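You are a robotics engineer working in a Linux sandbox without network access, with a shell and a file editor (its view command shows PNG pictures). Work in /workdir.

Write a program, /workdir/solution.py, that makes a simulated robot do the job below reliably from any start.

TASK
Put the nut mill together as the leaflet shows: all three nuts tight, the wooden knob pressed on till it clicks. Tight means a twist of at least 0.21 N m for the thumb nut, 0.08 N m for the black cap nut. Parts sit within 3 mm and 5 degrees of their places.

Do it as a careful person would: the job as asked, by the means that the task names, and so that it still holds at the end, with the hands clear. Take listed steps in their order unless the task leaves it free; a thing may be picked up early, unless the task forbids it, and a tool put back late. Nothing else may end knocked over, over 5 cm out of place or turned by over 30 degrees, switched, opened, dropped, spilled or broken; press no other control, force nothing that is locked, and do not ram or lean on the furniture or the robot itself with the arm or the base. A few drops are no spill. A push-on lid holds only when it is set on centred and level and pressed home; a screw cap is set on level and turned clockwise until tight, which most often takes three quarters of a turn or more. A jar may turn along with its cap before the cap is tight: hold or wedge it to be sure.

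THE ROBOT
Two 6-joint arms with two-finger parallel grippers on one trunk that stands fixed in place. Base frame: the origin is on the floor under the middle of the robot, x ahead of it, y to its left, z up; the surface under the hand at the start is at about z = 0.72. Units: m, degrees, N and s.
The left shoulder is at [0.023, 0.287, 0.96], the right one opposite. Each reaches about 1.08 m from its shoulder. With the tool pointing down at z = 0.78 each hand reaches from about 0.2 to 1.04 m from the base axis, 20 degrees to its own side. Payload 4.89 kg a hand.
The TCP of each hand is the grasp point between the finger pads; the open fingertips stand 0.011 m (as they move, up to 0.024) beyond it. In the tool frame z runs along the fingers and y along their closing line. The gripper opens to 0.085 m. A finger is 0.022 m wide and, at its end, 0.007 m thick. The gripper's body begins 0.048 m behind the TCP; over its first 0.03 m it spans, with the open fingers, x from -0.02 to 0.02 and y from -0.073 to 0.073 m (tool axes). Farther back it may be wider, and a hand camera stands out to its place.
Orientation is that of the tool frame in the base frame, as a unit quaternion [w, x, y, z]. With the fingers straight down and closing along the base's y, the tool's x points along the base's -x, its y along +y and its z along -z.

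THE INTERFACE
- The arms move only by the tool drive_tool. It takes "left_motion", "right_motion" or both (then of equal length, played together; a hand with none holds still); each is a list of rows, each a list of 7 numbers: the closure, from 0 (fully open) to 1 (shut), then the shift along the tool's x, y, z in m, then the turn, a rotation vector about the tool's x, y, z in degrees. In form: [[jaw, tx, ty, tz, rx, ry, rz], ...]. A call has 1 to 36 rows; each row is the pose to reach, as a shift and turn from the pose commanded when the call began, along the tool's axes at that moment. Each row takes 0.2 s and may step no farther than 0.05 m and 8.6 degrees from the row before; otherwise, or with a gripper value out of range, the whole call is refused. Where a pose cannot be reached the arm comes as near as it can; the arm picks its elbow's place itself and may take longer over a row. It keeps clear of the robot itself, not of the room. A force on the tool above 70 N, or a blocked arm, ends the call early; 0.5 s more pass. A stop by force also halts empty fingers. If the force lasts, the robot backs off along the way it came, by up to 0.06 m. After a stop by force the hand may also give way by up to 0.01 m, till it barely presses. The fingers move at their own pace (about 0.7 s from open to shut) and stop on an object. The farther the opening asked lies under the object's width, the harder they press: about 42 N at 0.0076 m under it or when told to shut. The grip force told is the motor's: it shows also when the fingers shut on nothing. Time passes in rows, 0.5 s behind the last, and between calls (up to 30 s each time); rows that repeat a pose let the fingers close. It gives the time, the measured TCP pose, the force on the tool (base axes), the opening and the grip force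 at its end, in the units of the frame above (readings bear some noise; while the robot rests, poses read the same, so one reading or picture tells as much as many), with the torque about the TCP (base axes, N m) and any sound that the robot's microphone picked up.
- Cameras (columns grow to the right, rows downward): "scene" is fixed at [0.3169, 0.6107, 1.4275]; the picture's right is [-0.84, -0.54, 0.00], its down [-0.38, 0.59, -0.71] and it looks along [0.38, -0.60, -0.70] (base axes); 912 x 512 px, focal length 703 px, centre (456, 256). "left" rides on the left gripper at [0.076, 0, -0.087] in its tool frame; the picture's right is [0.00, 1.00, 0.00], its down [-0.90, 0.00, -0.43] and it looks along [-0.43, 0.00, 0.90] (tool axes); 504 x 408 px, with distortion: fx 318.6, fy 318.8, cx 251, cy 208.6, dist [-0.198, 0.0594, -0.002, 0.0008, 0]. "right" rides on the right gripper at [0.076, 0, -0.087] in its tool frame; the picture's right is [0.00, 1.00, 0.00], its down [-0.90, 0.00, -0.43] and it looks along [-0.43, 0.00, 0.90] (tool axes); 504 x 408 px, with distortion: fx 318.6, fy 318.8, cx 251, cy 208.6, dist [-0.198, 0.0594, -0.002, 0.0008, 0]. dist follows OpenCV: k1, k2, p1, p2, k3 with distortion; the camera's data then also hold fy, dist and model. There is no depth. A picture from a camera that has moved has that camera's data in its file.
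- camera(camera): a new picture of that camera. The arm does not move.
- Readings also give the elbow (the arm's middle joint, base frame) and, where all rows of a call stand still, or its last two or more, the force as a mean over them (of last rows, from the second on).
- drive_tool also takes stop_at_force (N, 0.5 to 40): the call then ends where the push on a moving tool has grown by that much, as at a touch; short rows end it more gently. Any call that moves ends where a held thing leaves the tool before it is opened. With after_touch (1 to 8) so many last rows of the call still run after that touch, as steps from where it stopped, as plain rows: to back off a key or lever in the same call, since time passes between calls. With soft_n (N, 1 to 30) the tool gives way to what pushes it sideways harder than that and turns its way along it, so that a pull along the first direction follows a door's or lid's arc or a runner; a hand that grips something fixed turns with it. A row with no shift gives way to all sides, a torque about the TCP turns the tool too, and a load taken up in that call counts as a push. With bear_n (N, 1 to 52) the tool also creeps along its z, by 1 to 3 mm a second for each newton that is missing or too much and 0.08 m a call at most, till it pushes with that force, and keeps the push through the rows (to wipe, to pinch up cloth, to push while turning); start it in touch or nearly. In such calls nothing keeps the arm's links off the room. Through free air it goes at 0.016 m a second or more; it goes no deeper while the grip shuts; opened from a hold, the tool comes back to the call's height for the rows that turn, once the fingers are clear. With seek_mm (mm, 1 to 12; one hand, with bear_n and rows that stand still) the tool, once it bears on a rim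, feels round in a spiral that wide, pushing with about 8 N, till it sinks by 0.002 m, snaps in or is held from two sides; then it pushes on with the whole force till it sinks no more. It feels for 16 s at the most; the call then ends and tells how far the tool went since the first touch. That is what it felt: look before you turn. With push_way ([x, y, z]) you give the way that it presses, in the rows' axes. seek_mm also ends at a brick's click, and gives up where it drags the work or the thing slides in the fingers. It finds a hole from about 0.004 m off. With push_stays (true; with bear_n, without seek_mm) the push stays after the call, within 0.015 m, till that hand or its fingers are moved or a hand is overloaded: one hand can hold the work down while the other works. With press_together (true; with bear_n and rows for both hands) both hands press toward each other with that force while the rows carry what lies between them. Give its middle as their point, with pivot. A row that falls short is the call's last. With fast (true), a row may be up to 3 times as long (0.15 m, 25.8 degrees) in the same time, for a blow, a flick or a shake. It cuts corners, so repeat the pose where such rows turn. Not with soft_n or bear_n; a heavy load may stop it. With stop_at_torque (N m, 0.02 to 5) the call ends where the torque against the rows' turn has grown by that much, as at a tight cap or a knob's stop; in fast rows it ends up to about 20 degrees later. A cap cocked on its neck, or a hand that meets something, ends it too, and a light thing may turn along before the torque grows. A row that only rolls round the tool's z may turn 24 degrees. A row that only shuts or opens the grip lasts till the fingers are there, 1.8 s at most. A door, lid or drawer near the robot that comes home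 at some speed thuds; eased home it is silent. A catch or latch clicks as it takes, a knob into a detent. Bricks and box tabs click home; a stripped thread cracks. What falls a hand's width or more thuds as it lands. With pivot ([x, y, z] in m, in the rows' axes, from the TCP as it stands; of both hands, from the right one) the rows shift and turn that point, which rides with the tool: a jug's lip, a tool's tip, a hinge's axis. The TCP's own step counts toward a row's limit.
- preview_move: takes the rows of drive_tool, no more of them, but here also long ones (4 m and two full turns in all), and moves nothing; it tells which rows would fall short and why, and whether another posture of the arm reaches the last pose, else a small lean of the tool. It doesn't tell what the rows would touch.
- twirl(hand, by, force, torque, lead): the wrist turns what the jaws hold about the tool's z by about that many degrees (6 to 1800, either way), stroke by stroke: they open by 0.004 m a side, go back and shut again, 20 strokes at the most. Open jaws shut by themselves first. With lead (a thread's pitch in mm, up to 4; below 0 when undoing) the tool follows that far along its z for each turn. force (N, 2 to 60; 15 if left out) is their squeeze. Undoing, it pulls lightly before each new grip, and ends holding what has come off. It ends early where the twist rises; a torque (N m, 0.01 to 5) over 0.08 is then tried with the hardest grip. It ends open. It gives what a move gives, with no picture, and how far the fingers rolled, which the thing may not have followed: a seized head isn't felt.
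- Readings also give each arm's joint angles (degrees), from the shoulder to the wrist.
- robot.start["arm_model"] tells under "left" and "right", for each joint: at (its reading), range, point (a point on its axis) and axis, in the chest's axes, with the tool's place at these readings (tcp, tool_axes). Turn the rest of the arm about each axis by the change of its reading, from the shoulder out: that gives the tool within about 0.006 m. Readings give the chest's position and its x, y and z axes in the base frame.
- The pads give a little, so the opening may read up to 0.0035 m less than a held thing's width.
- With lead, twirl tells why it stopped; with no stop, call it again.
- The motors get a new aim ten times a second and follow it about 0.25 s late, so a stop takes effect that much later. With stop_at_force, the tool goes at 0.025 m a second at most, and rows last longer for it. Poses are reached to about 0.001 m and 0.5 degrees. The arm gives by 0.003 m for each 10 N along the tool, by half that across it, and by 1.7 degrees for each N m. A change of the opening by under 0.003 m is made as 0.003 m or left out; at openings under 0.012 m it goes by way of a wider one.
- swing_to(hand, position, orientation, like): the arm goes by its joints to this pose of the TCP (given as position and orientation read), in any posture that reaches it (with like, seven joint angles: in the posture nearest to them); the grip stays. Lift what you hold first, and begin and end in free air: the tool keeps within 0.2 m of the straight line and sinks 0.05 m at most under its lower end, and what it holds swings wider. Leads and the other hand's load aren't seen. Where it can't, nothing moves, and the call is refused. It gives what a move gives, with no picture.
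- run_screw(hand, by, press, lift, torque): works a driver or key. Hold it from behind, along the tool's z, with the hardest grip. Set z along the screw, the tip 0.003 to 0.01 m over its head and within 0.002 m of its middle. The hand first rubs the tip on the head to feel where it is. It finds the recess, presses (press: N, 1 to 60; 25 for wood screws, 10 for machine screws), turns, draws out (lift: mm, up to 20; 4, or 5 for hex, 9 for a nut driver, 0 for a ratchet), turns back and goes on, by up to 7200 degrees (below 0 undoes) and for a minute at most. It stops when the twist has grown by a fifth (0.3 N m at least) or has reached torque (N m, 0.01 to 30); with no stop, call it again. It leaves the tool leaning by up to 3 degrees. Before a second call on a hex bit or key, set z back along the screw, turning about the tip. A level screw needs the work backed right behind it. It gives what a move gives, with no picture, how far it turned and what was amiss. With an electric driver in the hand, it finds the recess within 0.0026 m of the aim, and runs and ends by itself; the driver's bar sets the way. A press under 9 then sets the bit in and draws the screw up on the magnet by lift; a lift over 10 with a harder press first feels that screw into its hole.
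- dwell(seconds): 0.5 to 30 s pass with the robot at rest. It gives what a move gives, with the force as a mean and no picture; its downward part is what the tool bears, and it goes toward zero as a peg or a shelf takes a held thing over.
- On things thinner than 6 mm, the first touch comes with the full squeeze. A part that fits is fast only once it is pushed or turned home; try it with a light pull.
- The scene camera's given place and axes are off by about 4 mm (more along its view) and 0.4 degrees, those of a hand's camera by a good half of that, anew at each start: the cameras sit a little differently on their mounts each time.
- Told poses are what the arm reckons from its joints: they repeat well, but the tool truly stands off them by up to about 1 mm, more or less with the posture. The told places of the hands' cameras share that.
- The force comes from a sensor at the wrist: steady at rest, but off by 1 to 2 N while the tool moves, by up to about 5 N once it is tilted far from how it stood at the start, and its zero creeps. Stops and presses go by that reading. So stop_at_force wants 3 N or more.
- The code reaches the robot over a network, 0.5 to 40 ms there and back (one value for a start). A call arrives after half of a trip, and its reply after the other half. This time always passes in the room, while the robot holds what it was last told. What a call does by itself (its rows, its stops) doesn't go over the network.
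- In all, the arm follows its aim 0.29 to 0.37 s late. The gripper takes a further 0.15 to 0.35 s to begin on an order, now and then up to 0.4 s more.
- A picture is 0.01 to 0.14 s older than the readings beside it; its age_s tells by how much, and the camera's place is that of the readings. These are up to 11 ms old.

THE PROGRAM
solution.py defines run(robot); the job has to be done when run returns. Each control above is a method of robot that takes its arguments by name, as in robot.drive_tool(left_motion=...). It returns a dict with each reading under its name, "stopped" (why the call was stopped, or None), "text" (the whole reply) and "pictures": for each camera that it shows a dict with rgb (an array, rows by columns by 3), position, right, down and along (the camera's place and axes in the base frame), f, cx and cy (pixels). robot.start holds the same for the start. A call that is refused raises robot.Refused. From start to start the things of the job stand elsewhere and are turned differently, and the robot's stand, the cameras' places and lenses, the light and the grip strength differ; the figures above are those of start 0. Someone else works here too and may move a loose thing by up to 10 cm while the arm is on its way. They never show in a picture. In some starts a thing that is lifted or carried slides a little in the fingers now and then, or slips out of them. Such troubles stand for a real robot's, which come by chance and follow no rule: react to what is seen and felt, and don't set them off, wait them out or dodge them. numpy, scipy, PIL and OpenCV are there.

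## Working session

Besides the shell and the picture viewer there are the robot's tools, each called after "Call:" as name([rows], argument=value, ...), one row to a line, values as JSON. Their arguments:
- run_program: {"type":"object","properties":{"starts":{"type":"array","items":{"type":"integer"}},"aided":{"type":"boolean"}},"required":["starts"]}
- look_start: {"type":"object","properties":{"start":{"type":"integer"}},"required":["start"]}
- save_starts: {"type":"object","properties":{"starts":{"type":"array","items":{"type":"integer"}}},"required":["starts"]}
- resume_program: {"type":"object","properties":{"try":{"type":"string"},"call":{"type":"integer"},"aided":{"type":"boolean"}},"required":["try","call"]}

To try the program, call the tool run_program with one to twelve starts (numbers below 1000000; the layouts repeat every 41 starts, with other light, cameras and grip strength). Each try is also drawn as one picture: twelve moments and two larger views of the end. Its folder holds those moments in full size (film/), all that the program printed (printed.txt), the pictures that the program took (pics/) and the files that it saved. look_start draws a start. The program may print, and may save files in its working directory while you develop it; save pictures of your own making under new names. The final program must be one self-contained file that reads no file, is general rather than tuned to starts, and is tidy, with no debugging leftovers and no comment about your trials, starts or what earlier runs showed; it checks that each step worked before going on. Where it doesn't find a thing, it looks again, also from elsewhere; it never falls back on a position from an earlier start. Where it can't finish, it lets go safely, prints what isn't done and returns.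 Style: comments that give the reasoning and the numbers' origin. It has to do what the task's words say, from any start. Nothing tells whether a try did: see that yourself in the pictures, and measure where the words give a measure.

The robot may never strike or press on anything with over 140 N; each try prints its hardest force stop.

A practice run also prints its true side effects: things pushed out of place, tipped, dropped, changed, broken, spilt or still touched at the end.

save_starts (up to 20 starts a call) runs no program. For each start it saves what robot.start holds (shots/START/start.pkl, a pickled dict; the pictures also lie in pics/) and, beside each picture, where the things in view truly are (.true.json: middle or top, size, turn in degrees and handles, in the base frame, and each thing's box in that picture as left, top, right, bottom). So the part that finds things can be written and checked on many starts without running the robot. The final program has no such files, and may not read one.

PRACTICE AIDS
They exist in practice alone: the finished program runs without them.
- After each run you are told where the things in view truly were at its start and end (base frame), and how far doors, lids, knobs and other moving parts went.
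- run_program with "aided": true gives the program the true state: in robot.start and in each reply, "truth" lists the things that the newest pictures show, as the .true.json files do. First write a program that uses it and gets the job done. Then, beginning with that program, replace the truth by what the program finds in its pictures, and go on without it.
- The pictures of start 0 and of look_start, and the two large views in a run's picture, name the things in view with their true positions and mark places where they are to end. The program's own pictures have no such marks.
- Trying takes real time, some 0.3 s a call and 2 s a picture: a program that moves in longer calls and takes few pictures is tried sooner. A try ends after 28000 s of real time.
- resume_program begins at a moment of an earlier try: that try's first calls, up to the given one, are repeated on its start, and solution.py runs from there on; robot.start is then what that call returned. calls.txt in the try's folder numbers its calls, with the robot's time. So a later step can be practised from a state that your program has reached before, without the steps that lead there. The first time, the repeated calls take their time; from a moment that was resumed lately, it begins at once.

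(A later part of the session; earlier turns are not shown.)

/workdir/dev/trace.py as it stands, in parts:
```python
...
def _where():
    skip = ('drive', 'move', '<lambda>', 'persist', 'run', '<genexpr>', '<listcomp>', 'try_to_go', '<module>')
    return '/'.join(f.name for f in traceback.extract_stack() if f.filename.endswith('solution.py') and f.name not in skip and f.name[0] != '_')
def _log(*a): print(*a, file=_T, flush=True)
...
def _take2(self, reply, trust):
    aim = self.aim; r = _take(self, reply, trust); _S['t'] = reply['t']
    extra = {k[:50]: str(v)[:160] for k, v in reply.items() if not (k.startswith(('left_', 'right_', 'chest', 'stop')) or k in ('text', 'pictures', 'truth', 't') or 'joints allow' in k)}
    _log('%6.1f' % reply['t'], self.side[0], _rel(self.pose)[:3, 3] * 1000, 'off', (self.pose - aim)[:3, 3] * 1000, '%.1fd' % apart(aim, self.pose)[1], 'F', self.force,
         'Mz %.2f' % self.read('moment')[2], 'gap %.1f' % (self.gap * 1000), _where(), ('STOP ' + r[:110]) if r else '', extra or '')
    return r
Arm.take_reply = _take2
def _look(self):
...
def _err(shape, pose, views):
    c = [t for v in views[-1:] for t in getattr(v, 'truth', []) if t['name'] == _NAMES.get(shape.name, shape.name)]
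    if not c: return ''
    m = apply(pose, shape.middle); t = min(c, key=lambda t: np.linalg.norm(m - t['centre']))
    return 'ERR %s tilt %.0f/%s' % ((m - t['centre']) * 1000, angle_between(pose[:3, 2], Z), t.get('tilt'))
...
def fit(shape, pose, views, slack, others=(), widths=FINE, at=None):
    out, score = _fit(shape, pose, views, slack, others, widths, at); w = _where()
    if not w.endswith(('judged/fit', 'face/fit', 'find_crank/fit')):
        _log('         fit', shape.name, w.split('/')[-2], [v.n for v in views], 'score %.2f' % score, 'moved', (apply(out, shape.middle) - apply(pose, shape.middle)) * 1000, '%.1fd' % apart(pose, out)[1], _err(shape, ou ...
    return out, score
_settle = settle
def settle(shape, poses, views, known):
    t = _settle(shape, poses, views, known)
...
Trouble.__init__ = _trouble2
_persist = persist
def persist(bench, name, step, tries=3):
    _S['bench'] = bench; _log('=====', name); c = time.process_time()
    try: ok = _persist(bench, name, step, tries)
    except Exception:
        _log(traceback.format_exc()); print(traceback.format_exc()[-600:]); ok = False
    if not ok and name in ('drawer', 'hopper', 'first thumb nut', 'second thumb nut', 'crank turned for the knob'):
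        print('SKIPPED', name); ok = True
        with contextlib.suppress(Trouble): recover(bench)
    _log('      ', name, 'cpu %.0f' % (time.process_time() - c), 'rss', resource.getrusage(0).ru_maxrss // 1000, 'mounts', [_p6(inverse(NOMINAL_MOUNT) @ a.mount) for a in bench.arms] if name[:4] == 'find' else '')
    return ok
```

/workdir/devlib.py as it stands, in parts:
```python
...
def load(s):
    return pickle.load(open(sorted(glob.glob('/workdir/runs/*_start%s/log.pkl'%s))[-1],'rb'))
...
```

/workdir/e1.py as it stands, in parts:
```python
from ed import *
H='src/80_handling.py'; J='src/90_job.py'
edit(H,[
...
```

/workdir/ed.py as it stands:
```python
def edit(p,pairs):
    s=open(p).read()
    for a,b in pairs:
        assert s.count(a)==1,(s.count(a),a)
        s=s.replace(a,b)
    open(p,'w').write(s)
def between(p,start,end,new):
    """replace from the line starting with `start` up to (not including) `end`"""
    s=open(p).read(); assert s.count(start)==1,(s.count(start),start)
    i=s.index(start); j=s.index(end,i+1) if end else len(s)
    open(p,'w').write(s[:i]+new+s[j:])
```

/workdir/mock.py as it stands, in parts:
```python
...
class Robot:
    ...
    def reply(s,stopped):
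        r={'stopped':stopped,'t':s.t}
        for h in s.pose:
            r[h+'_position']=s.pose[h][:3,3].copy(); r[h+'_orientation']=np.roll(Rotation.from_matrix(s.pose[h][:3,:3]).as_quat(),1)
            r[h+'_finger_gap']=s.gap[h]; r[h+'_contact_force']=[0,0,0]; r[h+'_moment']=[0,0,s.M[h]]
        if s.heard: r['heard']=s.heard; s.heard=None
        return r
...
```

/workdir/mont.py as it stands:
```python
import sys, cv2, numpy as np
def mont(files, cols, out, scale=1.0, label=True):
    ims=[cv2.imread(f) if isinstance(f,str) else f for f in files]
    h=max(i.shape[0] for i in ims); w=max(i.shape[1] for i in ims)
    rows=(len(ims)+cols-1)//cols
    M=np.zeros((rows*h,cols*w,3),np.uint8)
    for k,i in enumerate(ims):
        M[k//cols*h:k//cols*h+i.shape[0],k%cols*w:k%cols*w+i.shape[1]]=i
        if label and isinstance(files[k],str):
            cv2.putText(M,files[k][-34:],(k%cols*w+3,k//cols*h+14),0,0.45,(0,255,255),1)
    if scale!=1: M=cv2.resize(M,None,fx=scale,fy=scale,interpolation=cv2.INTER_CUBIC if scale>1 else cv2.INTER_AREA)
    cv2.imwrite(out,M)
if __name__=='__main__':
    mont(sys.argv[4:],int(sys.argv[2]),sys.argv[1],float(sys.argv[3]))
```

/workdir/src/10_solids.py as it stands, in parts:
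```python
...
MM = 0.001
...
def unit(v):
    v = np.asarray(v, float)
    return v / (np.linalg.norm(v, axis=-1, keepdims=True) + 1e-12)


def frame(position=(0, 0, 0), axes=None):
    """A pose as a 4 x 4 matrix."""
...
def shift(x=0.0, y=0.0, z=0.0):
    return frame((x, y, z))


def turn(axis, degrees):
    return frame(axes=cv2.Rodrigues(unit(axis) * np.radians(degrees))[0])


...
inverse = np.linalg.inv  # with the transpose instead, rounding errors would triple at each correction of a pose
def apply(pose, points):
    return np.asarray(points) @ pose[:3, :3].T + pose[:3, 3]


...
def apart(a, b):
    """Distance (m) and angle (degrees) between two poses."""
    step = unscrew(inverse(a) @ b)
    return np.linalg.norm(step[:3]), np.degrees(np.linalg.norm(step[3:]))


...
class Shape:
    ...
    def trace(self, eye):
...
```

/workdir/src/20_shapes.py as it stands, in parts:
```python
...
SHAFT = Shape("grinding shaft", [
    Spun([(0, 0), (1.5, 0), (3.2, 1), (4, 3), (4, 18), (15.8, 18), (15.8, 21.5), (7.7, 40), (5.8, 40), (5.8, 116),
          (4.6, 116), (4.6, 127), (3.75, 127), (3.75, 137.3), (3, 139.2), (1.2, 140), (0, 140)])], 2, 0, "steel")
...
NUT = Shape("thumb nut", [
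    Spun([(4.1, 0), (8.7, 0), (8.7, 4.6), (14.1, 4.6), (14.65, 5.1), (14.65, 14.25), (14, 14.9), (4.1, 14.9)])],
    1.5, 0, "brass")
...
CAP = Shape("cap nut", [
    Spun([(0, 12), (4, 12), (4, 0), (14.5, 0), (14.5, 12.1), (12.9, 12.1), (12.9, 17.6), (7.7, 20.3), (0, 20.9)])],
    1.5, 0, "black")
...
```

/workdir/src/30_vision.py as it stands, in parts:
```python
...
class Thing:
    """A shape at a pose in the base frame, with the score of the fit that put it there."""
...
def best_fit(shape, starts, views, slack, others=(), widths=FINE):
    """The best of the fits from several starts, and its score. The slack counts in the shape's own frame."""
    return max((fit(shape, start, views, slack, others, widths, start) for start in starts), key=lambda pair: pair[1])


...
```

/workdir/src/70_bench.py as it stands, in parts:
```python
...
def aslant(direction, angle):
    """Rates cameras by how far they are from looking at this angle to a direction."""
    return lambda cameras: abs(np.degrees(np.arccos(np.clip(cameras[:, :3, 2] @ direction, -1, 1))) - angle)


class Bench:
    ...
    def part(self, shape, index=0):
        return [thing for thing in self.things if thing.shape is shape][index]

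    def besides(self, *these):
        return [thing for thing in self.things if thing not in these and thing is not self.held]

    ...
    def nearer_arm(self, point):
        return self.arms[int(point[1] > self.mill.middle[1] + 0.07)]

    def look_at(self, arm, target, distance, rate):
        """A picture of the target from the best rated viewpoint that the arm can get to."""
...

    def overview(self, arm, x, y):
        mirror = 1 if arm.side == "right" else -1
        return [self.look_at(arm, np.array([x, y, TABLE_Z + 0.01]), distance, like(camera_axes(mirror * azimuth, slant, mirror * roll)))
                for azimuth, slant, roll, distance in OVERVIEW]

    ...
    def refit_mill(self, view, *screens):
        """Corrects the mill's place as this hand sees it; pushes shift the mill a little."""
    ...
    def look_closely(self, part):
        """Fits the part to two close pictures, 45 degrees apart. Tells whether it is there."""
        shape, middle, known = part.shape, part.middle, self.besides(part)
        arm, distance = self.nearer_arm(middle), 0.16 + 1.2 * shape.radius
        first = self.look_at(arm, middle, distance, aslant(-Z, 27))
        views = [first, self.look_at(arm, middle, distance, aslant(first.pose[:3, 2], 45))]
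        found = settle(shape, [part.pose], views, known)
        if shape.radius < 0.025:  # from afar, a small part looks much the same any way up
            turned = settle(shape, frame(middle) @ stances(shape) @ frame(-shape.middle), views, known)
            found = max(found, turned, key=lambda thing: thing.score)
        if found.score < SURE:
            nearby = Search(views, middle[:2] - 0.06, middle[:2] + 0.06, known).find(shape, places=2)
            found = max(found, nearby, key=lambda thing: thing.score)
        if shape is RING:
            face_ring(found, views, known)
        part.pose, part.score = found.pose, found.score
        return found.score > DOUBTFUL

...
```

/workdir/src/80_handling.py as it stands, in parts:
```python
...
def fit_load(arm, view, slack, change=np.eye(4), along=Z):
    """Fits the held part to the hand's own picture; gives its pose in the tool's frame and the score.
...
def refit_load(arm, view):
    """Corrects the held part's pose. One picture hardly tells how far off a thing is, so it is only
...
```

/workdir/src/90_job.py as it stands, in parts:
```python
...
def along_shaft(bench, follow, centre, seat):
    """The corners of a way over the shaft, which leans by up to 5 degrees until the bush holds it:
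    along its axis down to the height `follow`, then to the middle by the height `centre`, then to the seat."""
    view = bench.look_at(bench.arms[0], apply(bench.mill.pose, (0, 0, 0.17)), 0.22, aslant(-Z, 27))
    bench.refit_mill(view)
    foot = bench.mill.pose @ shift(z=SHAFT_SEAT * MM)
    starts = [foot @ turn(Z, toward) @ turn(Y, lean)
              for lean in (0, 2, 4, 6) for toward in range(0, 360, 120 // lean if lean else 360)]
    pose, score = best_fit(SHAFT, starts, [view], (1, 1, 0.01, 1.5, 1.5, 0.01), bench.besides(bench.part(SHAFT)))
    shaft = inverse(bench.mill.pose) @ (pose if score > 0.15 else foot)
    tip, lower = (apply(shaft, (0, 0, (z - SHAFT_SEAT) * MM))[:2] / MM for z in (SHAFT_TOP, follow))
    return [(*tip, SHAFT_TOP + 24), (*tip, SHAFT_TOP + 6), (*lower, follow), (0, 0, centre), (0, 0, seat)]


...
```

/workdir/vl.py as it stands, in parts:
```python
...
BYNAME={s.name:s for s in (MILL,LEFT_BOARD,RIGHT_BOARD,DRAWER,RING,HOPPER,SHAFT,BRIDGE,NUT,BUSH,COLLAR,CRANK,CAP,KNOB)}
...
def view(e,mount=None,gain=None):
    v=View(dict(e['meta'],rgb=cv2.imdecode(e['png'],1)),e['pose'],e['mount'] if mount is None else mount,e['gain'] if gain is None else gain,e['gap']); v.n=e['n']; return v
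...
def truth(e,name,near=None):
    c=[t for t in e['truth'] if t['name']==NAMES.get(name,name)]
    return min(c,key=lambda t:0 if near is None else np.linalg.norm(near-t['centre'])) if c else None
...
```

```bash
cd /workdir && cat t39.py | head -60
```

```text
from vl import *
pairs=pickle.load(open('v/pairs.pkl','rb'))
def tr(e,v,shape,pose):
    t=truth(e,shape.name,apply(pose,shape.middle))
    return apply(inverse(v.tool),t['centre'])*1000 if t else np.full(3,np.nan)
def hover(shape,L,vb,gap,downs):
    pads=vb.tool@shift(z=fingertip(gap)-5*MM); w=2 if shape.radius>.045 else .05
    E=vb.tool@L
    P,s=fit(shape,E,[vb],(.3,.5,.3,w,w,w),at=pads,widths=(1.5,.9,.6,.6))
    best=(None,0)
    for g in downs:
        g=unit(g*(1,0,1)); at=pads@swing(Z,g)
        for d in (2,4,6,8,10):
            c=[at@shift(z=d*MM)@turn(Y,a)@inverse(at)@E for a in (0,)]
            r=fit(shape,c[0],[vb],(.4,.5,1,w,max(w,1.5)*2,w),at=at,widths=(2.5,1.5,.9,.6))
            if r[1]>best[1]: best=r
    return inverse(vb.tool)@P,s,inverse(vb.tool)@best[0],best[1]
for s,A,B in sorted(pairs,key=lambda p:p[1]['load'][0]):
    shape=BYNAME[A['load'][0]]; va,vb=view(A),view(B); L=A['load'][1]
    pads=shift(z=fingertip(A['gap'])-5*MM); w=2 if shape.radius>.045 else .05
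    ta=tr(A,va,shape,va.tool@L); tb=tr(B,vb,shape,vb.tool@L)
    m=lambda L:apply(L,shape.middle)*1000
    if shape is NUT and va.tool[2,2]<-.9: L=shift(z=(ta-m(L))[2]*MM*.8)@L
    Pa,sa=fit(shape,va.tool@L,[va],(1.5,1,.03,w,w,w),at=va.tool@pads); La=inverse(va.tool)@Pa
    downs=[-va.tool[2,:3],-vb.tool[2,:3]]; downs+=[downs[0]+downs[1]]
    if angle_between(*downs[:2])<15: downs=downs[:1]
    P,s0,Q,s1=hover(shape,La,vb,A['gap'],downs)
    out='%-9s'%shape.name[-9:]+' %s %3d'%(s,B['n'])+' e0 %s e1 %s %.0fd'%(m(P)-tb,m(Q)-tb,apart(P,Q)[1])+' %.2f %.2f'%(s0,s1)+(' SLID' if s1>1.15*s0+.03 else '')
    res=[]
    for g in downs[:2]:
      for d in (3,6):
        P,s0,Q,s1=hover(shape,frame(-d*MM*unit(g*(1,0,1)))@La,vb,A['gap'],downs); R=Q if s1>1.15*s0+.03 else P
        e=vb.tool[:3,:3]@(m(R)-tb); res.append('%.1f/%.1f'%(np.hypot(*e[:2]),abs(e[2])))
    print(out,'syn',*res,flush=True)
```

```bash
cd /workdir && cat > e2.py <<'EOF'
from ed import *
edit('src/70_bench.py',[
('''    def overview(self, arm, x, y):''','''    def close_views(self, target, distance):
        """Two pictures of the target, 45 degrees apart."""
        arm = self.nearer_arm(target)
        first = self.look_at(arm, target, distance, aslant(-Z, 27))
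        return [first, self.look_at(arm, target, distance, aslant(first.pose[:3, 2], 45))]

    def overview(self, arm, x, y):'''),
('''        """Fits the part to two close pictures, 45 degrees apart. Tells whether it is there."""
        shape, middle, known = part.shape, part.middle, self.besides(part)
        arm, distance = self.nearer_arm(middle), 0.16 + 1.2 * shape.radius
        first = self.look_at(arm, middle, distance, aslant(-Z, 27))
        views = [first, self.look_at(arm, middle, distance, aslant(first.pose[:3, 2], 45))]
''','''        """Fits the part to close pictures. Tells whether it is there."""
        shape, middle, known = part.shape, part.middle, self.besides(part)
        views = self.close_views(middle, 0.16 + 1.2 * shape.radius)
''')])
edit('src/90_job.py',[
('''    view = bench.look_at(bench.arms[0], apply(bench.mill.pose, (0, 0, 0.17)), 0.22, aslant(-Z, 27))
    bench.refit_mill(view)
''','''    views = bench.close_views(apply(bench.mill.pose, (0, 0, 0.16)), 0.22)
    bench.refit_mill(views[0])
'''),
('''    starts = [foot @ turn(Z, toward) @ turn(Y, lean)
              for lean in (0, 2, 4, 6) for toward in range(0, 360, 120 // lean if lean else 360)]
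    pose, score = best_fit(SHAFT, starts, [view], (1''','''    starts = [foot @ turn(Z, toward) @ turn(Y, lean) for lean, step in ((0, 360), (2.5, 60), (5, 30)) for toward in range(0, 360, step)]
    pose, score = best_fit(SHAFT, starts, views, (1'''),
("(pose if score > 0.15 else foot)","(pose if score > 0.12 else foot)")])
EOF
python e2.py; cat > t45.py <<'EOF'
from vl import *
import types
pairs=pickle.load(open('v/pairs.pkl','rb'))
def tr(e,v,shape,pose):
    t=truth(e,shape.name,apply(pose,shape.middle))
    return apply(inverse(v.tool),t['centre'])*1000 if t else np.full(3,np.nan)
for s,A,B in sorted(pairs,key=lambda p:p[1]['load'][0]):
    shape=BYNAME[A['load'][0]]; va,vb=view(A),view(B); L=A['load'][1]
    u,_,vt=np.linalg.svd(L[:3,:3]); L=frame(L[:3,3],u@vt)
    ta=tr(A,va,shape,va.tool@L); tb=tr(B,vb,shape,vb.tool@L)
    m=lambda L:apply(L,shape.middle)*1000
    if shape is NUT and va.tool[2,2]<-.9: L=shift(z=(ta-m(L))[2]*MM*.8)@L
    arm=types.SimpleNamespace(load=Thing(shape,L),gap=A['gap'],taken=va.tool)
    pose,sc=fit_load(arm,va,(1.5,1,.05,0),along=unit(-va.tool[2,:3]*(1,0,1)))
    La=pose if sc>.15 else L
    def go(L0):
        arm.load=Thing(shape,L0); refit_load(arm,vb); e=vb.tool[:3,:3]@(m(arm.load.pose)-tb)
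        return '%.1f/%.1f/%.0fd'%(np.hypot(*e[:2]),e[2],apart(La,arm.load.pose)[1])
    c=time.process_time(); r=go(La); c=time.process_time()-c
    g=unit(-vb.tool[2,:3]*(1,0,1))
    print('%-9s'%shape.name[-9:],s,B['n'],'a %.2f'%sc,'plain',r,' slid4',go(frame(-4*MM*g)@La),'%.1fs'%c,flush=True)
EOF
timeout 560 python t45.py; cat m1.log
```

```text
bridge    56 45 a 0.65 plain 0.6/-0.7/0d  slid4 0.3/0.0/1d 1.2s
bridge    57 45 a 0.62 plain 0.2/-0.4/0d  slid4 0.2/0.0/0d 0.8s
bridge    58 45 a 0.65 plain 0.2/-0.2/0d  slid4 0.3/0.1/0d 0.9s
bridge    60 95 a 0.66 plain 1.7/-0.3/0d  slid4 1.7/-0.2/0d 0.6s
bridge    60 103 a 0.66 plain 1.8/0.3/0d  slid4 1.8/0.4/0d 1.0s
bridge    60 111 a 0.66 plain 1.0/-0.0/0d  slid4 1.0/-0.0/0d 0.6s
bridge    65 49 a 0.63 plain 0.4/-0.4/0d  slid4 0.5/0.6/1d 0.7s
bridge    67 45 a 0.66 plain 0.4/-1.3/4d  slid4 0.4/-1.3/4d 0.8s
bush      56 67 a 0.44 plain 0.7/-0.6/0d  slid4 0.6/-0.1/1d 0.6s
bush      57 67 a 0.39 plain 0.4/-0.7/0d  slid4 0.5/-0.7/1d 0.5s
bush      58 110 a 0.28 plain 0.1/-0.1/0d  slid4 0.4/-1.0/0d 0.5s
bush      58 116 a 0.27 plain 0.9/-2.3/0d  slid4 0.8/-1.9/0d 0.6s
bush      58 122 a 0.25 plain 1.1/-1.7/0d  slid4 0.7/-1.0/2d 0.4s
bush      65 118 a 0.50 plain 0.3/1.4/0d  slid4 0.3/1.3/0d 0.6s
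bush      67 75 a 0.45 plain 0.4/-1.0/0d  slid4 0.4/-1.0/0d 0.6s
cap nut   56 86 a 0.46 plain 0.7/-1.1/0d  slid4 0.4/-0.4/1d 0.4s
cap nut   57 86 a 0.48 plain 0.3/-0.6/0d  slid4 0.6/-1.0/1d 0.3s
cap nut   65 137 a 0.44 plain 0.3/0.2/0d  slid4 0.3/0.2/0d 0.4s
cap nut   67 94 a 0.51 plain 0.5/-1.2/0d  slid4 0.2/-1.8/1d 0.3s
collar    56 73 a 0.35 plain 0.3/0.5/0d  slid4 0.3/0.6/1d 0.6s
collar    57 73 a 0.46 plain 0.7/-0.4/0d  slid4 1.0/-0.1/0d 0.5s
collar    65 124 a 0.47 plain 0.3/-1.1/0d  slid4 0.9/-0.1/1d 0.4s
collar    67 81 a 0.56 plain 0.3/-2.1/0d  slid4 0.5/-1.5/1d 0.3s
crank     56 80 a 0.35 plain 1.0/-0.6/1d  slid4 1.0/-0.6/1d 0.9s
crank     57 80 a 0.45 plain 0.4/0.2/1d  slid4 0.3/0.4/1d 1.2s
crank     65 131 a 0.41 plain 0.5/0.6/0d  slid4 0.4/-0.3/1d 0.8s
crank     67 88 a 0.55 plain 0.9/-0.8/0d  slid4 0.8/-1.1/0d 0.9s
drawer    56 21 a 0.40 plain 1.3/-0.3/0d  slid4 1.3/-0.1/0d 1.3s
drawer    57 21 a 0.46 plain 0.1/0.4/2d  slid4 0.1/-0.1/2d 1.1s
drawer    58 21 a 0.55 plain 0.5/0.5/0d  slid4 0.5/0.5/0d 1.2s
drawer    61 21 a 0.41 plain 0.8/0.3/0d  slid4 0.8/0.2/0d 1.3s
drawer    65 21 a 0.50 plain 0.9/1.0/0d  slid4 0.9/0.9/0d 1.0s
drawer    67 21 a 0.47 plain 0.5/0.4/0d  slid4 0.5/0.4/0d 1.0s
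ding ring 56 27 a 0.46 plain 0.5/0.3/0d  slid4 0.5/0.4/0d 1.1s
ding ring 57 27 a 0.41 plain 0.7/-0.2/0d  slid4 0.7/-0.2/0d 0.7s
ding ring 58 27 a 0.46 plain 0.7/1.0/0d  slid4 0.6/0.9/0d 0.8s
ding ring 60 77 a 0.41 plain 0.6/0.6/0d  slid4 0.7/0.9/0d 0.7s
ding ring 61 27 a 0.41 plain 1.0/1.4/0d  slid4 1.3/2.0/0d 0.7s
ding ring 61 35 a 0.46 plain 0.4/1.1/0d  slid4 0.7/1.6/0d 0.6s
ding ring 61 43 a 0.45 plain 1.3/1.1/0d  slid4 1.5/1.5/0d 0.6s
ding ring 65 27 a 0.50 plain 0.3/1.6/0d  slid4 0.6/2.0/0d 0.6s
ding ring 67 27 a 0.44 plain 0.4/0.3/0d  slid4 0.4/0.3/0d 0.8s
ing shaft 56 39 a 0.34 plain 0.4/0.5/0d  slid4 0.4/0.5/0d 0.5s
ing shaft 57 39 a 0.36 plain 0.6/-0.7/2d  slid4 0.7/-2.5/2d 0.5s
ing shaft 58 39 a 0.37 plain 0.5/-0.3/0d  slid4 0.9/-1.0/2d 0.7s
ing shaft 60 89 a 0.40 plain 1.7/-0.7/1d  slid4 1.7/-0.7/1d 0.9s
ing shaft 65 43 a 0.39 plain 0.8/1.3/0d  slid4 0.8/1.4/0d 1.1s
ing shaft 67 39 a 0.21 plain 1.9/4.9/1d  slid4 1.9/4.8/1d 0.7s
hopper    56 33 a 0.34 plain 0.9/0.1/1d  slid4 0.9/0.2/1d 1.2s
hopper    57 33 a 0.34 plain 0.8/0.2/0d  slid4 0.8/0.2/0d 1.1s
hopper    58 33 a 0.31 plain 0.9/0.7/1d  slid4 0.4/1.3/1d 1.2s
hopper    60 83 a 0.37 plain 1.1/0.3/1d  slid4 1.3/-0.4/1d 0.9s
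hopper    65 33 a 0.34 plain 0.3/0.7/1d  slid4 0.3/0.7/1d 1.4s
hopper    67 33 a 0.42 plain 0.9/0.8/0d  slid4 0.5/1.2/1d 1.0s
knob      56 100 a 0.31 plain 0.5/-0.1/0d  slid4 0.5/3.9/0d 0.8s
knob      56 107 a 0.22 plain 1.1/-0.7/0d  slid4 2.0/-3.7/3d 0.4s
thumb nut 56 51 a 0.49 plain 0.2/-0.0/0d  slid4 0.4/-0.4/0d 0.6s
thumb nut 56 59 a 0.37 plain 0.5/-0.3/0d  slid4 0.4/3.6/0d 0.8s
thumb nut 57 51 a 0.60 plain 0.2/0.8/0d  slid4 0.3/0.9/0d 0.5s
thumb nut 57 59 a 0.57 plain 0.3/0.1/0d  slid4 0.2/0.5/0d 0.3s
thumb nut 58 51 a 0.58 plain 0.9/-0.1/0d  slid4 0.8/0.3/0d 0.5s
thumb nut 58 74 a 0.41 plain 0.1/1.2/0d  slid4 0.1/1.1/2d 0.9s
thumb nut 65 71 a 0.41 plain 0.4/0.1/0d  slid4 0.3/0.4/1d 0.5s
thumb nut 65 79 a 0.42 plain 1.2/0.9/0d  slid4 0.5/1.9/1d 0.4s
thumb nut 67 51 a 0.60 plain 1.2/0.1/0d  slid4 0.6/-0.7/0d 0.5s
thumb nut 67 67 a 0.55 plain 1.7/-0.8/0d  slid4 1.3/-1.5/0d 0.4s
#### start 47
  set aside cap nut True 8.0s
  set aside drawer True 3.1s
  few edge points mill body 0 fit_drawer/insert_drawer/insert/refit_host/refit_mill
  slow drawer cpu 43
  slow grinding shaft cpu 16
  slow cap nut cpu 13
The nut mill is put together.
sim 968 cpu 141 calls 400 pics 113 rss 147 ['99128', '48032', '0']
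```

```bash
cd /workdir && python - <<'EOF'
from ed import *
edit('dev/trace.py',[
("    return r\nArm.take_reply = _take2","    if reply['t'] > 1550: raise _Cap()\n    return r\nclass _Cap(BaseException): pass\nArm.take_reply = _take2"),
("    except Exception:\n","    except _Cap:\n        _log('TIME CAP'); print('TIME CAP in', name); raise SystemExit\n    except Exception:\n"),
("    if not w.endswith(('judged/fit', 'face/fit', 'find_crank/fit')):","    if not w.endswith(('judged/fit', 'best_fit/fit', 'fit_load/fit')):"),
("_settle = settle\n","""_best_fit = best_fit
def best_fit(shape, starts, views, *a, **k):
    out, score = _best_fit(shape, starts, views, *a, **k)
    _log('         best', shape.name, _where().split('/')[-2], [v.n for v in views], 'score %.2f' % score, 'moved', (apply(out, shape.middle) - apply(starts[0], shape.middle)) * 1000, '%.1fd' % apart(starts[0], out)[1], _err(shape, out, views))
    return out, score
_fit_load = fit_load
def fit_load(arm, view, *a, **k):
    out, score = _fit_load(arm, view, *a, **k); s = arm.load.shape
    if 'refit_load' not in _where(): _log('         load', s.name, view.n, 'score %.2f' % score, 'moved', (apply(out, s.middle) - arm.load.middle) * 1000, _err(s, view.tool @ out, [view]))
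    else: _S['scores'] = _S.get('scores', []) + [score]
    return out, score
_refit_load = refit_load
def refit_load(arm, view):
    s = arm.load.shape; before = arm.load.pose; _S['scores'] = []; _refit_load(arm, view); out = arm.load.pose
    _log('         reload', s.name, view.n, 'score %.2f/%.2f' % (_S['scores'][-1], max(_S['scores'][:-1])), 'moved', (apply(out, s.middle) - apply(before, s.middle)) * 1000, '%.1fd' % apart(before, out)[1], _err(s, view.tool @ out, [view]))
_settle = settle
"""),
("_persist = persist\n","""_run = run
def run(robot):
    with contextlib.suppress(SystemExit): _run(robot)
    print('t %.0f' % _S['t'])
_persist = persist
"""),
])
EOF
sed -i "s/skip = ('drive', 'move', '<lambda>', 'persist', 'run',/skip = ('drive', 'move', '<lambda>', 'persist', 'run', 'refit_host',/" dev/trace.py; free -m; sleep 200; cat m1.log
```

```text
               total        used        free      shared  buff/cache   available
Mem:            3984         438        3240          13         529        3545
Swap:              0           0           0
#### start 47
  set aside cap nut True 8.0s
  set aside drawer True 3.1s
  few edge points mill body 0 fit_drawer/insert_drawer/insert/refit_host/refit_mill
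  slow drawer cpu 43
  slow grinding shaft cpu 16
  slow cap nut cpu 13
The nut mill is put together.
sim 968 cpu 141 calls 400 pics 113 rss 147 ['99128', '48032', '0']
#### start 48
  set aside thumb nut True 5.8s
  set aside thumb nut True 5.0s
  slow drawer cpu 16
  slow grinding shaft cpu 13
  few edge points mill body 13 fit_bush/mount/insert/refit_host/refit_mill
  slow cap nut cpu 14
The nut mill is put together.
sim 988 cpu 100 calls 405 pics 113 rss 154 ['103472', '48032', '0']
#### start 52
  set aside bush True 10.5s
  set aside thumb nut True 6.8s
  slow drawer cpu 29
  set aside grinding shaft True 54.3s
  slow grinding shaft cpu 79
  slow cap nut cpu 12
The nut mill is put together.
sim 978 cpu 179 calls 407 pics 117 rss 157 ['110000', '48032', '0']
```

Call:
run_program(starts=[82,85,88,89,92,96,104,111,120,121], aided=true)

```text
start 82: the program ran to its end; ended at 1142 s after 502 calls; force stops 0; side effects: none; picture: runs/021_start82/film.png
truly, at the start (base frame, m): mill body middle [0.709, -0.085, 0.805], turned -91.0 degrees; catch drawer middle [0.783, 0.097, 0.751], turned 95.0 degrees; grinding ring middle [0.709, 0.351, 0.738], turned 104.0 degrees; red hopper middle [0.784, 0.24, 0.754], turned 176.0 degrees; grinding shaft middle [0.635, 0.287, 0.735], turned 101.0 degrees; black bridge middle [0.781, -0.426, 0.74], turned -85.0 degrees; white bush middle [0.694, -0.309, 0.737], turned 140.0 degrees; blue collar middle [0.648, -0.456, 0.734], turned -165.0 degrees; mill crank middle [0.65, -0.515, 0.746], turned -6.0 degrees; thumb nut middle [0.651, -0.251, 0.735], turned -152.0 degrees; thumb nut middle [0.738, -0.243, 0.735], turned -154.0 degrees; black cap nut middle [0.618, -0.403, 0.738], turned -112.0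 degrees; wooden knob middle [0.832, -0.224, 0.733], turned -142.0 degrees; hopper board middle [0.71, 0.194, 0.731], turned -93.0 degrees; mill parts board middle [0.705, -0.387, 0.728], turned -85.0 degrees
truly, at the end (base frame, m): mill body middle [0.709, -0.085, 0.805], turned -91.0 degrees; catch drawer middle [0.687, -0.085, 0.755], turned -91.0 degrees; grinding ring middle [0.709, -0.085, 0.812], turned 88.0 degrees; red hopper middle [0.71, -0.087, 0.838], turned 178.0 degrees; grinding shaft middle [0.709, -0.085, 0.851], turned -93.0 degrees; black bridge middle [0.709, -0.085, 0.87], turned -91.0 degrees; white bush middle [0.71, -0.086, 0.875], turned 152.0 degrees; blue collar middle [0.71, -0.085, 0.89], turned 170.0 degrees; mill crank middle [0.71, -0.127, 0.908], turned -90.0 degrees; thumb nut middle [0.71, -0.022, 0.881], turned -170.0 degrees; thumb nut middle [0.708, -0.148, 0.881], turned -153.0 degrees; black cap nut middle [0.71, -0.086, 0.919], turned 72.0 degrees; wooden knob middle [0.71, -0.172, 0.923], turned 171.0 degrees; mill parts board middle [0.705, -0.387, 0.728], turned -85.0 degrees
truly, parts that move: kitchen scale tare button slides from 0 (shut) to 2 (open) mm: -0 at the start, -0 to -0 on the way, -0 at the end
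The nut mill is put together.
t 1142

start 85: the program ran to its end; ended at 1176 s after 481 calls; force stops 0; side effects: none; picture: runs/021_start85/film.png
truly, at the start (base frame, m): mill body middle [0.875, -0.133, 0.805], turned -90.0 degrees; catch drawer middle [0.875, 0.034, 0.751], turned 93.0 degrees; grinding ring middle [0.785, 0.156, 0.74], turned 142.0 degrees; red hopper middle [0.955, 0.199, 0.754], turned 76.0 degrees; grinding shaft middle [0.765, 0.002, 0.735], turned -179.0 degrees; black bridge middle [0.945, -0.474, 0.74], turned -86.0 degrees; white bush middle [0.775, -0.266, 0.733], turned 7.0 degrees; blue collar middle [0.888, -0.379, 0.734], turned 5.0 degrees; mill crank middle [0.86, -0.555, 0.745], turned -73.0 degrees; thumb nut middle [0.793, -0.407, 0.735], turned -134.0 degrees; thumb nut middle [0.846, -0.316, 0.735], turned 110.0 degrees; black cap nut middle [0.897, -0.285, 0.738], turned 172.0 degrees; wooden knob middle [0.973, -0.343, 0.739], turned 51.0 degrees; hopper board middle [0.855, 0.142, 0.731], turned -90.0 degrees
truly, at the end (base frame, m): mill body middle [0.875, -0.134, 0.805], turned -90.0 degrees; catch drawer middle [0.853, -0.133, 0.755], turned -90.0 degrees; grinding ring middle [0.875, -0.133, 0.812], turned 91.0 degrees; red hopper middle [0.876, -0.133, 0.838], turned 83.0 degrees; grinding shaft middle [0.875, -0.134, 0.851], turned 90.0 degrees; black bridge middle [0.875, -0.134, 0.87], turned -90.0 degrees; white bush middle [0.875, -0.134, 0.875], turned -75.0 degrees; blue collar middle [0.875, -0.133, 0.89], turned 2.0 degrees; mill crank middle [0.87, -0.558, 0.74], turned -64.0 degrees; thumb nut middle [0.875, -0.071, 0.881], turned -159.0 degrees; thumb nut middle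 [0.875, -0.197, 0.881], turned 94.0 degrees; black cap nut middle [0.897, -0.285, 0.738], turned 172.0 degrees; wooden knob middle [0.973, -0.344, 0.739], turned 47.0 degrees
truly, parts that move: kitchen scale tare button slides from 0 (shut) to 2 (open) mm: -0 at the start, -0 to -0 on the way, -0 at the end
crank: the right hand didn't get through: stopped in row 5 (right hand): the held thing left the tool; the commanded pose is now the measured one
crank: the right hand didn't get through: stopped in row 5 (right hand): the held thing left the tool; the commanded pose is now the measured one
crank: the jaws missed the crank
Not done: crank, cap nut, crank turned for the knob, knob, shaft centred, crank as in the leaflet
t 1176

start 88: the program ran to its end; ended at 1356 s after 579 calls; force stops 0; side effects: none; picture: runs/021_start88/film.png
truly, at the start (base frame, m): mill body middle [0.787, -0.139, 0.805], turned 10.0 degrees; catch drawer middle [0.869, 0.083, 0.751], turned 180.0 degrees; grinding ring middle [0.727, 0.244, 0.74], turned -99.0 degrees; red hopper middle [0.853, 0.259, 0.754], turned -52.0 degrees; grinding shaft middle [0.698, 0.073, 0.735], turned 70.0 degrees; black bridge middle [0.842, -0.469, 0.74], turned -80.0 degrees; white bush middle [0.809, -0.566, 0.737], turned -124.0 degrees; blue collar middle [0.743, -0.304, 0.734], turned 37.0 degrees; mill crank middle [0.697, -0.514, 0.741], turned -105.0 degrees; thumb nut middle [0.788, -0.465, 0.735], turned -133.0 degrees; thumb nut middle [0.662, -0.437, 0.735], turned 5.0 degrees; black cap nut middle [0.81, -0.352, 0.738], turned -103.0 degrees; wooden knob middle [0.709, -0.4, 0.742], turned 139.0 degrees; mill parts board middle [0.763, -0.437, 0.728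], turned -80.0 degrees; hopper board middle [0.78, 0.142, 0.731], turned -85.0 degrees
truly, at the end (base frame, m): mill body middle [0.785, -0.136, 0.805], turned 9.0 degrees; catch drawer middle [0.789, -0.157, 0.755], turned 9.0 degrees; grinding ring middle [0.785, -0.135, 0.812], turned -171.0 degrees; red hopper middle [0.785, -0.136, 0.838], turned -56.0 degrees; grinding shaft middle [0.785, -0.136, 0.851], turned 97.0 degrees; black bridge middle [0.785, -0.135, 0.87], turned 8.0 degrees; white bush middle [0.785, -0.136, 0.875], turned -101.0 degrees; blue collar middle [0.785, -0.136, 0.89], turned -63.0 degrees; mill crank middle [0.825, -0.129, 0.908], turned 10.0 degrees; thumb nut middle [0.847, -0.126, 0.881], turned -145.0 degrees; thumb nut middle [0.723, -0.145, 0.881], turned 14.0 degrees; black cap nut middle [0.785, -0.136, 0.919], turned -15.0 degrees; wooden knob middle [0.87, -0.121, 0.923], turned 138.0 degrees; mill parts board middle [0.763, -0.437, 0.728], turned -80.0 degrees
truly, parts that move: kitchen scale tare button slides from 0 (shut) to 2 (open) mm: -0 at the start, -0 to -0 on the way, -0 at the end
grinding shaft: the left hand didn't get through: stopped in row 4 (left hand): the held thing left the tool; the commanded pose is now the measured one
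The nut mill is put together.
t 1356

start 89: the program ran to its end; ended at 1494 s after 646 calls; force stops 0; side effects: none; picture: runs/021_start89/film.png
truly, at the start (base frame, m): mill body middle [0.749, -0.098, 0.805], turned -5.0 degrees; catch drawer middle [0.755, 0.107, 0.751], turned -90.0 degrees; grinding ring middle [0.639, 0.278, 0.738], turned 164.0 degrees; red hopper middle [0.851, 0.343, 0.751], turned -32.0 degrees; grinding shaft middle [0.912, 0.107, 0.731], turned 169.0 degrees; black bridge middle [0.827, -0.403, 0.74], turned -90.0 degrees; white bush middle [0.647, -0.526, 0.733], turned 157.0 degrees; blue collar middle [0.844, -0.513, 0.732], turned -27.0 degrees; mill crank middle [0.748, -0.513, 0.741], turned -111.0 degrees; thumb nut middle [0.731, -0.26, 0.735], turned 33.0 degrees; thumb nut middle [0.666, -0.3, 0.735], turned -148.0 degrees; black cap nut middle [0.66, -0.426, 0.738], turned -101.0 degrees; wooden knob middle [0.698, -0.356, 0.742], turned -26.0 degrees; hopper board middle [0.755, 0.192, 0.731], turned -90.0 degrees; mill parts board middle [0.755, -0.358, 0.728], turned -90.0 degrees
truly, at the end (base frame, m): mill body middle [0.748, -0.097, 0.805], turned -6.0 degrees; catch drawer middle [0.746, -0.119, 0.755], turned -6.0 degrees; grinding ring middle [0.748, -0.098, 0.812], turned 175.0 degrees; red hopper middle [0.747, -0.097, 0.838], turned -33.0 degrees; grinding shaft middle [0.748, -0.097, 0.851], turned -94.0 degrees; black bridge middle [0.748, -0.097, 0.87], turned 174.0 degrees; white bush middle [0.748, -0.097, 0.875], turned -173.0 degrees; mill crank middle [0.79, -0.101, 0.908], turned -6.0 degrees; thumb nut middle [0.811, -0.103, 0.881], turned 28.0 degrees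; thumb nut middle [0.685, -0.091, 0.881], turned -163.0 degrees; black cap nut middle [0.749, -0.097, 0.919], turned -22.0 degrees; wooden knob middle [0.835, -0.106, 0.923], turned -131.0 degrees; mill parts board middle [0.755, -0.358, 0.728], turned -90.0 degrees
truly, parts that move: kitchen scale tare button slides from 0 (shut) to 2 (open) mm: -0 at the start, -0 to -0 on the way, -0 at the end
grinding ring: the grinding ring doesn't go in
second thumb nut: the right hand didn't get through: stopped in row 9 (right hand): the held thing left the tool; the commanded pose is now the measured one
crank: the crank isn't where it was
The nut mill is put together.
t 1494

start 92: the program ran to its end; ended at 1254 s after 539 calls; force stops 0; side effects: none; picture: runs/021_start92/film.png
truly, at the start (base frame, m): mill body middle [0.746, -0.13, 0.805], turned -94.0 degrees; catch drawer middle [0.762, 0.057, 0.751], turned 103.0 degrees; grinding ring middle [0.593, 0.209, 0.738], turned 90.0 degrees; red hopper middle [0.734, 0.301, 0.753], turned -42.0 degrees; grinding shaft middle [0.649, 0.13, 0.739], turned 96.0 degrees; black bridge middle [0.774, -0.451, 0.74], turned -89.0 degrees; white bush middle [0.828, -0.305, 0.733], turned 96.0 degrees; blue collar middle [0.767, -0.554, 0.734], turned 95.0 degrees; mill crank middle [0.671, -0.443, 0.741], turned 12.0 degrees; thumb nut middle [0.704, -0.268, 0.735], turned 55.0 degrees; thumb nut middle [0.616, -0.353, 0.735], turned -33.0 degrees; black cap nut middle [0.694, -0.347, 0.738], turned 58.0 degrees; wooden knob middle [0.72, -0.523, 0.742], turned -10.0 degrees; mill parts board middle [0.701, -0.407, 0.728], turned -89.0 degrees; hopper board middle [0.705, 0.142, 0.731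], turned -90.0 degrees
truly, at the end (base frame, m): mill body middle [0.745, -0.13, 0.805], turned -94.0 degrees; catch drawer middle [0.724, -0.128, 0.755], turned -94.0 degrees; grinding ring middle [0.746, -0.13, 0.812], turned 86.0 degrees; red hopper middle [0.745, -0.13, 0.838], turned -47.0 degrees; grinding shaft middle [0.745, -0.13, 0.851], turned 0.0 degrees; black bridge middle [0.745, -0.129, 0.87], turned -94.0 degrees; white bush middle [0.745, -0.13, 0.875], turned 31.0 degrees; blue collar middle [0.746, -0.13, 0.89], turned 85.0 degrees; mill crank middle [0.743, -0.171, 0.908], turned -93.0 degrees; thumb nut middle [0.741, -0.193, 0.881], turned 48.0 degrees; thumb nut middle [0.75, -0.067, 0.881], turned -24.0 degrees; black cap nut middle [0.745, -0.131, 0.919], turned -32.0 degrees; wooden knob middle [0.741, -0.217, 0.923], turned 52.0 degrees; mill parts board middle [0.701, -0.407, 0.728], turned -89.0 degrees
truly, parts that move: kitchen scale tare button slides from 0 (shut) to 2 (open) mm: -0 at the start, -0 to -0 on the way, -0 at the end
The nut mill is put together.
t 1254

start 96: the program ran to its end; ended at 1140 s after 519 calls; force stops 0; side effects: none; picture: runs/021_start96/film.png
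truly, at the start (base frame, m): mill body middle [0.68, -0.127, 0.805], turned -85.0 degrees; catch drawer middle [0.705, 0.057, 0.751], turned -90.0 degrees; grinding ring middle [0.615, 0.288, 0.739], turned 13.0 degrees; red hopper middle [0.792, 0.24, 0.754], turned 172.0 degrees; grinding shaft middle [0.817, 0.143, 0.735], turned -70.0 degrees; black bridge middle [0.777, -0.453, 0.74], turned -90.0 degrees; white bush middle [0.742, -0.574, 0.732], turned -30.0 degrees; blue collar middle [0.653, -0.482, 0.734], turned -160.0 degrees; mill crank middle [0.623, -0.291, 0.741], turned -4.0 degrees; thumb nut middle [0.683, -0.564, 0.733], turned -28.0 degrees; thumb nut middle [0.749, -0.263, 0.735], turned -89.0 degrees; black cap nut middle [0.589, -0.342, 0.735], turned -61.0 degrees; wooden knob middle [0.802, -0.291, 0.742], turned -144.0 degrees; mill parts board middle [0.705, -0.408, 0.728], turned -90.0 degrees
truly, at the end (base frame, m): mill body middle [0.68, -0.127, 0.805], turned -85.0 degrees; catch drawer middle [0.659, -0.128, 0.755], turned -85.0 degrees; grinding ring middle [0.68, -0.127, 0.812], turned 95.0 degrees; red hopper middle [0.68, -0.126, 0.838], turned 177.0 degrees; grinding shaft middle [0.681, -0.128, 0.851], turned 8.0 degrees; black bridge middle [0.681, -0.128, 0.87], turned -84.0 degrees; white bush middle [0.681, -0.128, 0.875], turned -18.0 degrees; blue collar middle [0.682, -0.128, 0.89], turned -136.0 degrees; mill crank middle [0.685, -0.169, 0.908], turned -85.0 degrees; thumb nut middle [0.675, -0.064, 0.881], turned -47.0 degrees; thumb nut middle [0.686, -0.19, 0.881], turned -101.0 degrees; black cap nut middle [0.682, -0.128, 0.919], turned -153.0 degrees; wooden knob middle [0.69, -0.214, 0.922], turned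 -125.0 degrees; mill parts board middle [0.705, -0.408, 0.728], turned -90.0 degrees
truly, parts that move: right box latch turns from 0 (shut) to 80 (open) degrees: 0 at the start, 0 to 0 on the way, 0 at the end; kitchen scale tare button slides from 0 (shut) to 2 (open) mm: -0 at the start, -0 to -0 on the way, -0 at the end
The nut mill is put together.
t 1140

start 104: the program ran to its end; ended at 1080 s after 429 calls; force stops 0; side effects: none; picture: runs/021_start104/film.png
truly, at the start (base frame, m): mill body middle [0.882, -0.076, 0.805], turned -2.0 degrees; catch drawer middle [0.837, 0.1, 0.751], turned -94.0 degrees; grinding ring middle [0.783, 0.29, 0.74], turned -4.0 degrees; red hopper middle [0.924, 0.338, 0.753], turned 151.0 degrees; grinding shaft middle [0.972, 0.165, 0.731], turned 106.0 degrees; black bridge middle [0.931, -0.445, 0.74], turned -100.0 degrees; white bush middle [0.726, -0.392, 0.729], turned -28.0 degrees; blue collar middle [0.802, -0.46, 0.734], turned -172.0 degrees; mill crank middle [0.866, -0.429, 0.749], turned -100.0 degrees; thumb nut middle [0.771, -0.242, 0.727], turned -136.0 degrees; thumb nut middle [0.769, -0.511, 0.735], turned 136.0 degrees; black cap nut middle [0.82, -0.382, 0.738], turned 79.0 degrees; wooden knob middle [0.938, -0.291, 0.742], turned -96.0 degrees; mill parts board middle [0.869, -0.388, 0.728], turned -100.0 degrees; hopper board middle [0.844, 0.185, 0.731], turned -94.0 degrees
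truly, at the end (base frame, m): mill body middle [0.882, -0.076, 0.805], turned -2.0 degrees; catch drawer middle [0.881, -0.097, 0.755], turned -2.0 degrees; grinding ring middle [0.882, -0.076, 0.812], turned -2.0 degrees; red hopper middle [0.882, -0.075, 0.838], turned 105.0 degrees; grinding shaft middle [0.882, -0.076, 0.851], turned -176.0 degrees; black bridge middle [0.881, -0.076, 0.87], turned 178.0 degrees; white bush middle [0.726, -0.392, 0.729], turned -28.0 degrees; blue collar middle [0.802, -0.46, 0.734], turned -172.0 degrees; mill crank middle [0.866, -0.429, 0.749], turned -100.0 degrees; thumb nut middle [0.945, -0.077, 0.881], turned 104.0 degrees; thumb nut middle [0.819, -0.074, 0.881], turned 131.0 degrees; black cap nut middle [0.82, -0.382, 0.738], turned 79.0 degrees; wooden knob middle [0.862, 0.227, 0.741], turned 136.0 degrees
truly, parts that move: kitchen scale tare button slides from 0 (shut) to 2 (open) mm: -0 at the start, -0 to -0 on the way, -0 at the end
grinding shaft: the left hand didn't get through: stopped in row 5 (left hand): the held thing left the tool; the commanded pose is now the measured one
bush: there is no place to look from
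bush: there is no place to look from
bush: there is no place to look from
Not done: bush, collar, crank, cap nut, crank turned for the knob, knob, shaft centred, crank as in the leaflet
t 1080

start 111: the program ran to its end; ended at 1550 s after 524 calls; force stops 0; side effects: none; picture: runs/021_start111/film.png
truly, at the start (base frame, m): mill body middle [0.733, -0.075, 0.806], turned 160.0 degrees; catch drawer middle [0.659, 0.113, 0.751], turned -93.0 degrees; grinding ring middle [0.688, 0.34, 0.74], turned -20.0 degrees; red hopper middle [0.708, 0.228, 0.754], turned -95.0 degrees; grinding shaft middle [0.542, 0.082, 0.731], turned -168.0 degrees; black bridge middle [0.715, -0.427, 0.74], turned -95.0 degrees; white bush middle [0.674, -0.303, 0.737], turned -37.0 degrees; blue collar middle [0.533, -0.312, 0.731], turned -101.0 degrees; mill crank middle [0.649, -0.416, 0.749], turned -95.0 degrees; thumb nut middle [0.743, -0.296, 0.735], turned 100.0 degrees; thumb nut middle [0.548, -0.24, 0.732], turned -9.0 degrees; black cap nut middle [0.558, -0.398, 0.738], turned -83.0 degrees; wooden knob middle [0.637, -0.512, 0.742], turned 14.0 degrees; mill parts board middle [0.648, -0.375, 0.728], turned -95.0 degrees; hopper board middle [0.664, 0.198, 0.731], turned -93.0 degrees; flour scoop middle [0.85, -0.53, 0.736], turned -86.0 degrees
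truly, at the end (base frame, m): mill body middle [0.733, -0.074, 0.806], turned 160.0 degrees; catch drawer middle [0.659, 0.113, 0.751], turned -93.0 degrees; grinding ring middle [0.733, -0.074, 0.813], turned -19.0 degrees; red hopper middle [0.732, -0.075, 0.839], turned -89.0 degrees; grinding shaft middle [0.732, -0.074, 0.852], turned 134.0 degrees; black bridge middle [0.732, -0.075, 0.871], turned -20.0 degrees; white bush middle [0.674, -0.303, 0.737], turned -37.0 degrees; blue collar middle [0.533, -0.312, 0.731], turned -101.0 degrees; mill crank middle [0.649, -0.416, 0.749], turned -95.0 degrees; thumb nut middle [0.673, -0.053, 0.882], turned 120.0 degrees; thumb nut middle [0.791, -0.096, 0.885], turned 15.0 degrees; black cap nut middle [0.558, -0.398, 0.738], turned -83.0 degrees; wooden knob middle [0.636, -0.507, 0.741], turned 84.0 degrees; small zip bag middle [0.836, -0.048, 0.722]; small zip bag middle [0.83, -0.158, 0.722]; torn zip bag middle [0.925, -0.158, 0.722]
truly, parts that move: kitchen scale tare button slides from 0 (shut) to 2 (open) mm: -0 at the start, -0 to -0 on the way, -0 at the end
drawer: the drawer is not to be seen
drawer: the drawer is not to be seen
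drawer: the drawer is not to be seen
SKIPPED drawer
TIME CAP in second thumb nut
t 1550

start 120: the program ran to its end; ended at 1223 s after 529 calls; force stops 0; side effects: none; picture: runs/021_start120/film.png
truly, at the start (base frame, m): mill body middle [0.825, -0.136, 0.805], turned 3.0 degrees; catch drawer middle [0.793, 0.04, 0.751], turned 82.0 degrees; grinding ring middle [0.707, 0.251, 0.738], turned -76.0 degrees; red hopper middle [0.872, 0.275, 0.753], turned -43.0 degrees; grinding shaft middle [0.734, 0.165, 0.739], turned -27.0 degrees; black bridge middle [0.887, -0.44, 0.74], turned -84.0 degrees; white bush middle [0.715, -0.374, 0.737], turned 30.0 degrees; blue collar middle [0.744, -0.552, 0.734], turned 101.0 degrees; mill crank middle [0.82, -0.443, 0.749], turned -84.0 degrees; thumb nut middle [0.69, -0.452, 0.727], turned 24.0 degrees; thumb nut middle [0.828, -0.348, 0.735], turned -49.0 degrees; black cap nut middle [0.748, -0.444, 0.738], turned -84.0 degrees; wooden knob middle [0.824, -0.536, 0.742], turned 125.0 degrees; hopper board middle [0.814, 0.113, 0.731], turned -87.0 degrees
truly, at the end (base frame, m): mill body middle [0.825, -0.136, 0.805], turned 3.0 degrees; catch drawer middle [0.826, -0.158, 0.755], turned 3.0 degrees; grinding ring middle [0.826, -0.137, 0.812], turned 2.0 degrees; red hopper middle [0.826, -0.137, 0.838], turned -106.0 degrees; grinding shaft middle [0.826, -0.136, 0.851], turned 90.0 degrees; black bridge middle [0.825, -0.136, 0.87], turned -177.0 degrees; white bush middle [0.826, -0.136, 0.875], turned 54.0 degrees; blue collar middle [0.826, -0.136, 0.89], turned 81.0 degrees; mill crank middle [0.867, -0.134, 0.908], turned 3.0 degrees; thumb nut middle [0.762, -0.139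, 0.881], turned 15.0 degrees; thumb nut middle [0.888, -0.133, 0.881], turned -47.0 degrees; black cap nut middle [0.826, -0.136, 0.919], turned 1.0 degrees; wooden knob middle [0.912, -0.131, 0.923], turned -168.0 degrees
truly, parts that move: kitchen scale tare button slides from 0 (shut) to 2 (open) mm: -0 at the start, -0 to -0 on the way, -0 at the end
first thumb nut: the thumb nut isn't where it was
The nut mill is put together.
t 1223

start 121: the program ran to its end; ended at 891 s after 363 calls; force stops 0; side effects: none; picture: runs/021_start121/film.png
truly, at the start (base frame, m): mill body middle [0.734, -0.076, 0.805], turned -165.0 degrees; catch drawer middle [0.638, 0.104, 0.751], turned -82.0 degrees; grinding ring middle [0.608, 0.348, 0.737], turned 73.0 degrees; red hopper middle [0.766, 0.32, 0.754], turned 57.0 degrees; grinding shaft middle [0.791, 0.212, 0.737], turned 117.0 degrees; black bridge middle [0.777, -0.403, 0.74], turned -90.0 degrees; white bush middle [0.613, -0.404, 0.737], turned 0.0 degrees; blue collar middle [0.686, -0.305, 0.734], turned 71.0 degrees; mill crank middle [0.617, -0.505, 0.742], turned -125.0 degrees; thumb nut middle [0.697, -0.502, 0.735], turned -40.0 degrees; thumb nut middle [0.603, -0.246, 0.735], turned -25.0 degrees; black cap nut middle [0.635, -0.348, 0.738], turned -139.0 degrees; wooden knob middle [0.838, -0.266, 0.733], turned -15.0 degrees; hopper board middle [0.705, 0.192, 0.731], turned -90.0 degrees; mill parts board middle [0.705, -0.358, 0.728], turned -90.0 degrees
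truly, at the end (base frame, m): mill body middle [0.734, -0.076, 0.805], turned -164.0 degrees; catch drawer middle [0.728, -0.055, 0.755], turned -164.0 degrees; grinding ring middle [0.733, -0.076, 0.812], turned 16.0 degrees; red hopper middle [0.733, -0.075, 0.838], turned 65.0 degrees; grinding shaft middle [0.734, -0.076, 0.851], turned -165.0 degrees; black bridge middle [0.734, -0.076, 0.87], turned -165.0 degrees; white bush middle [0.734, -0.076, 0.875], turned 1.0 degrees; blue collar middle [0.734, -0.076, 0.89], turned 68.0 degrees; mill crank middle [0.714, -0.192, 0.737], turned 3.0 degrees; thumb nut middle [0.673, -0.093, 0.881], turned -50.0 degrees; thumb nut middle [0.794, -0.059, 0.881], turned -37.0 degrees; black cap nut middle [0.635, -0.348, 0.738], turned -139.0 degrees; wooden knob middle [0.838, -0.266, 0.733], turned -15.0 degrees; mill parts board middle [0.705, -0.358, 0.728], turned -90.0 degrees
truly, parts that move: kitchen scale tare button slides from 0 (shut) to 2 (open) mm: -0 at the start, -0 to -0 on the way, -0 at the end
crank: the crank doesn't sit right
crank: neither hand gets there
crank: neither hand gets there
Not done: crank, cap nut, crank turned for the knob, knob, shaft centred, crank as in the leaflet
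t 891
```

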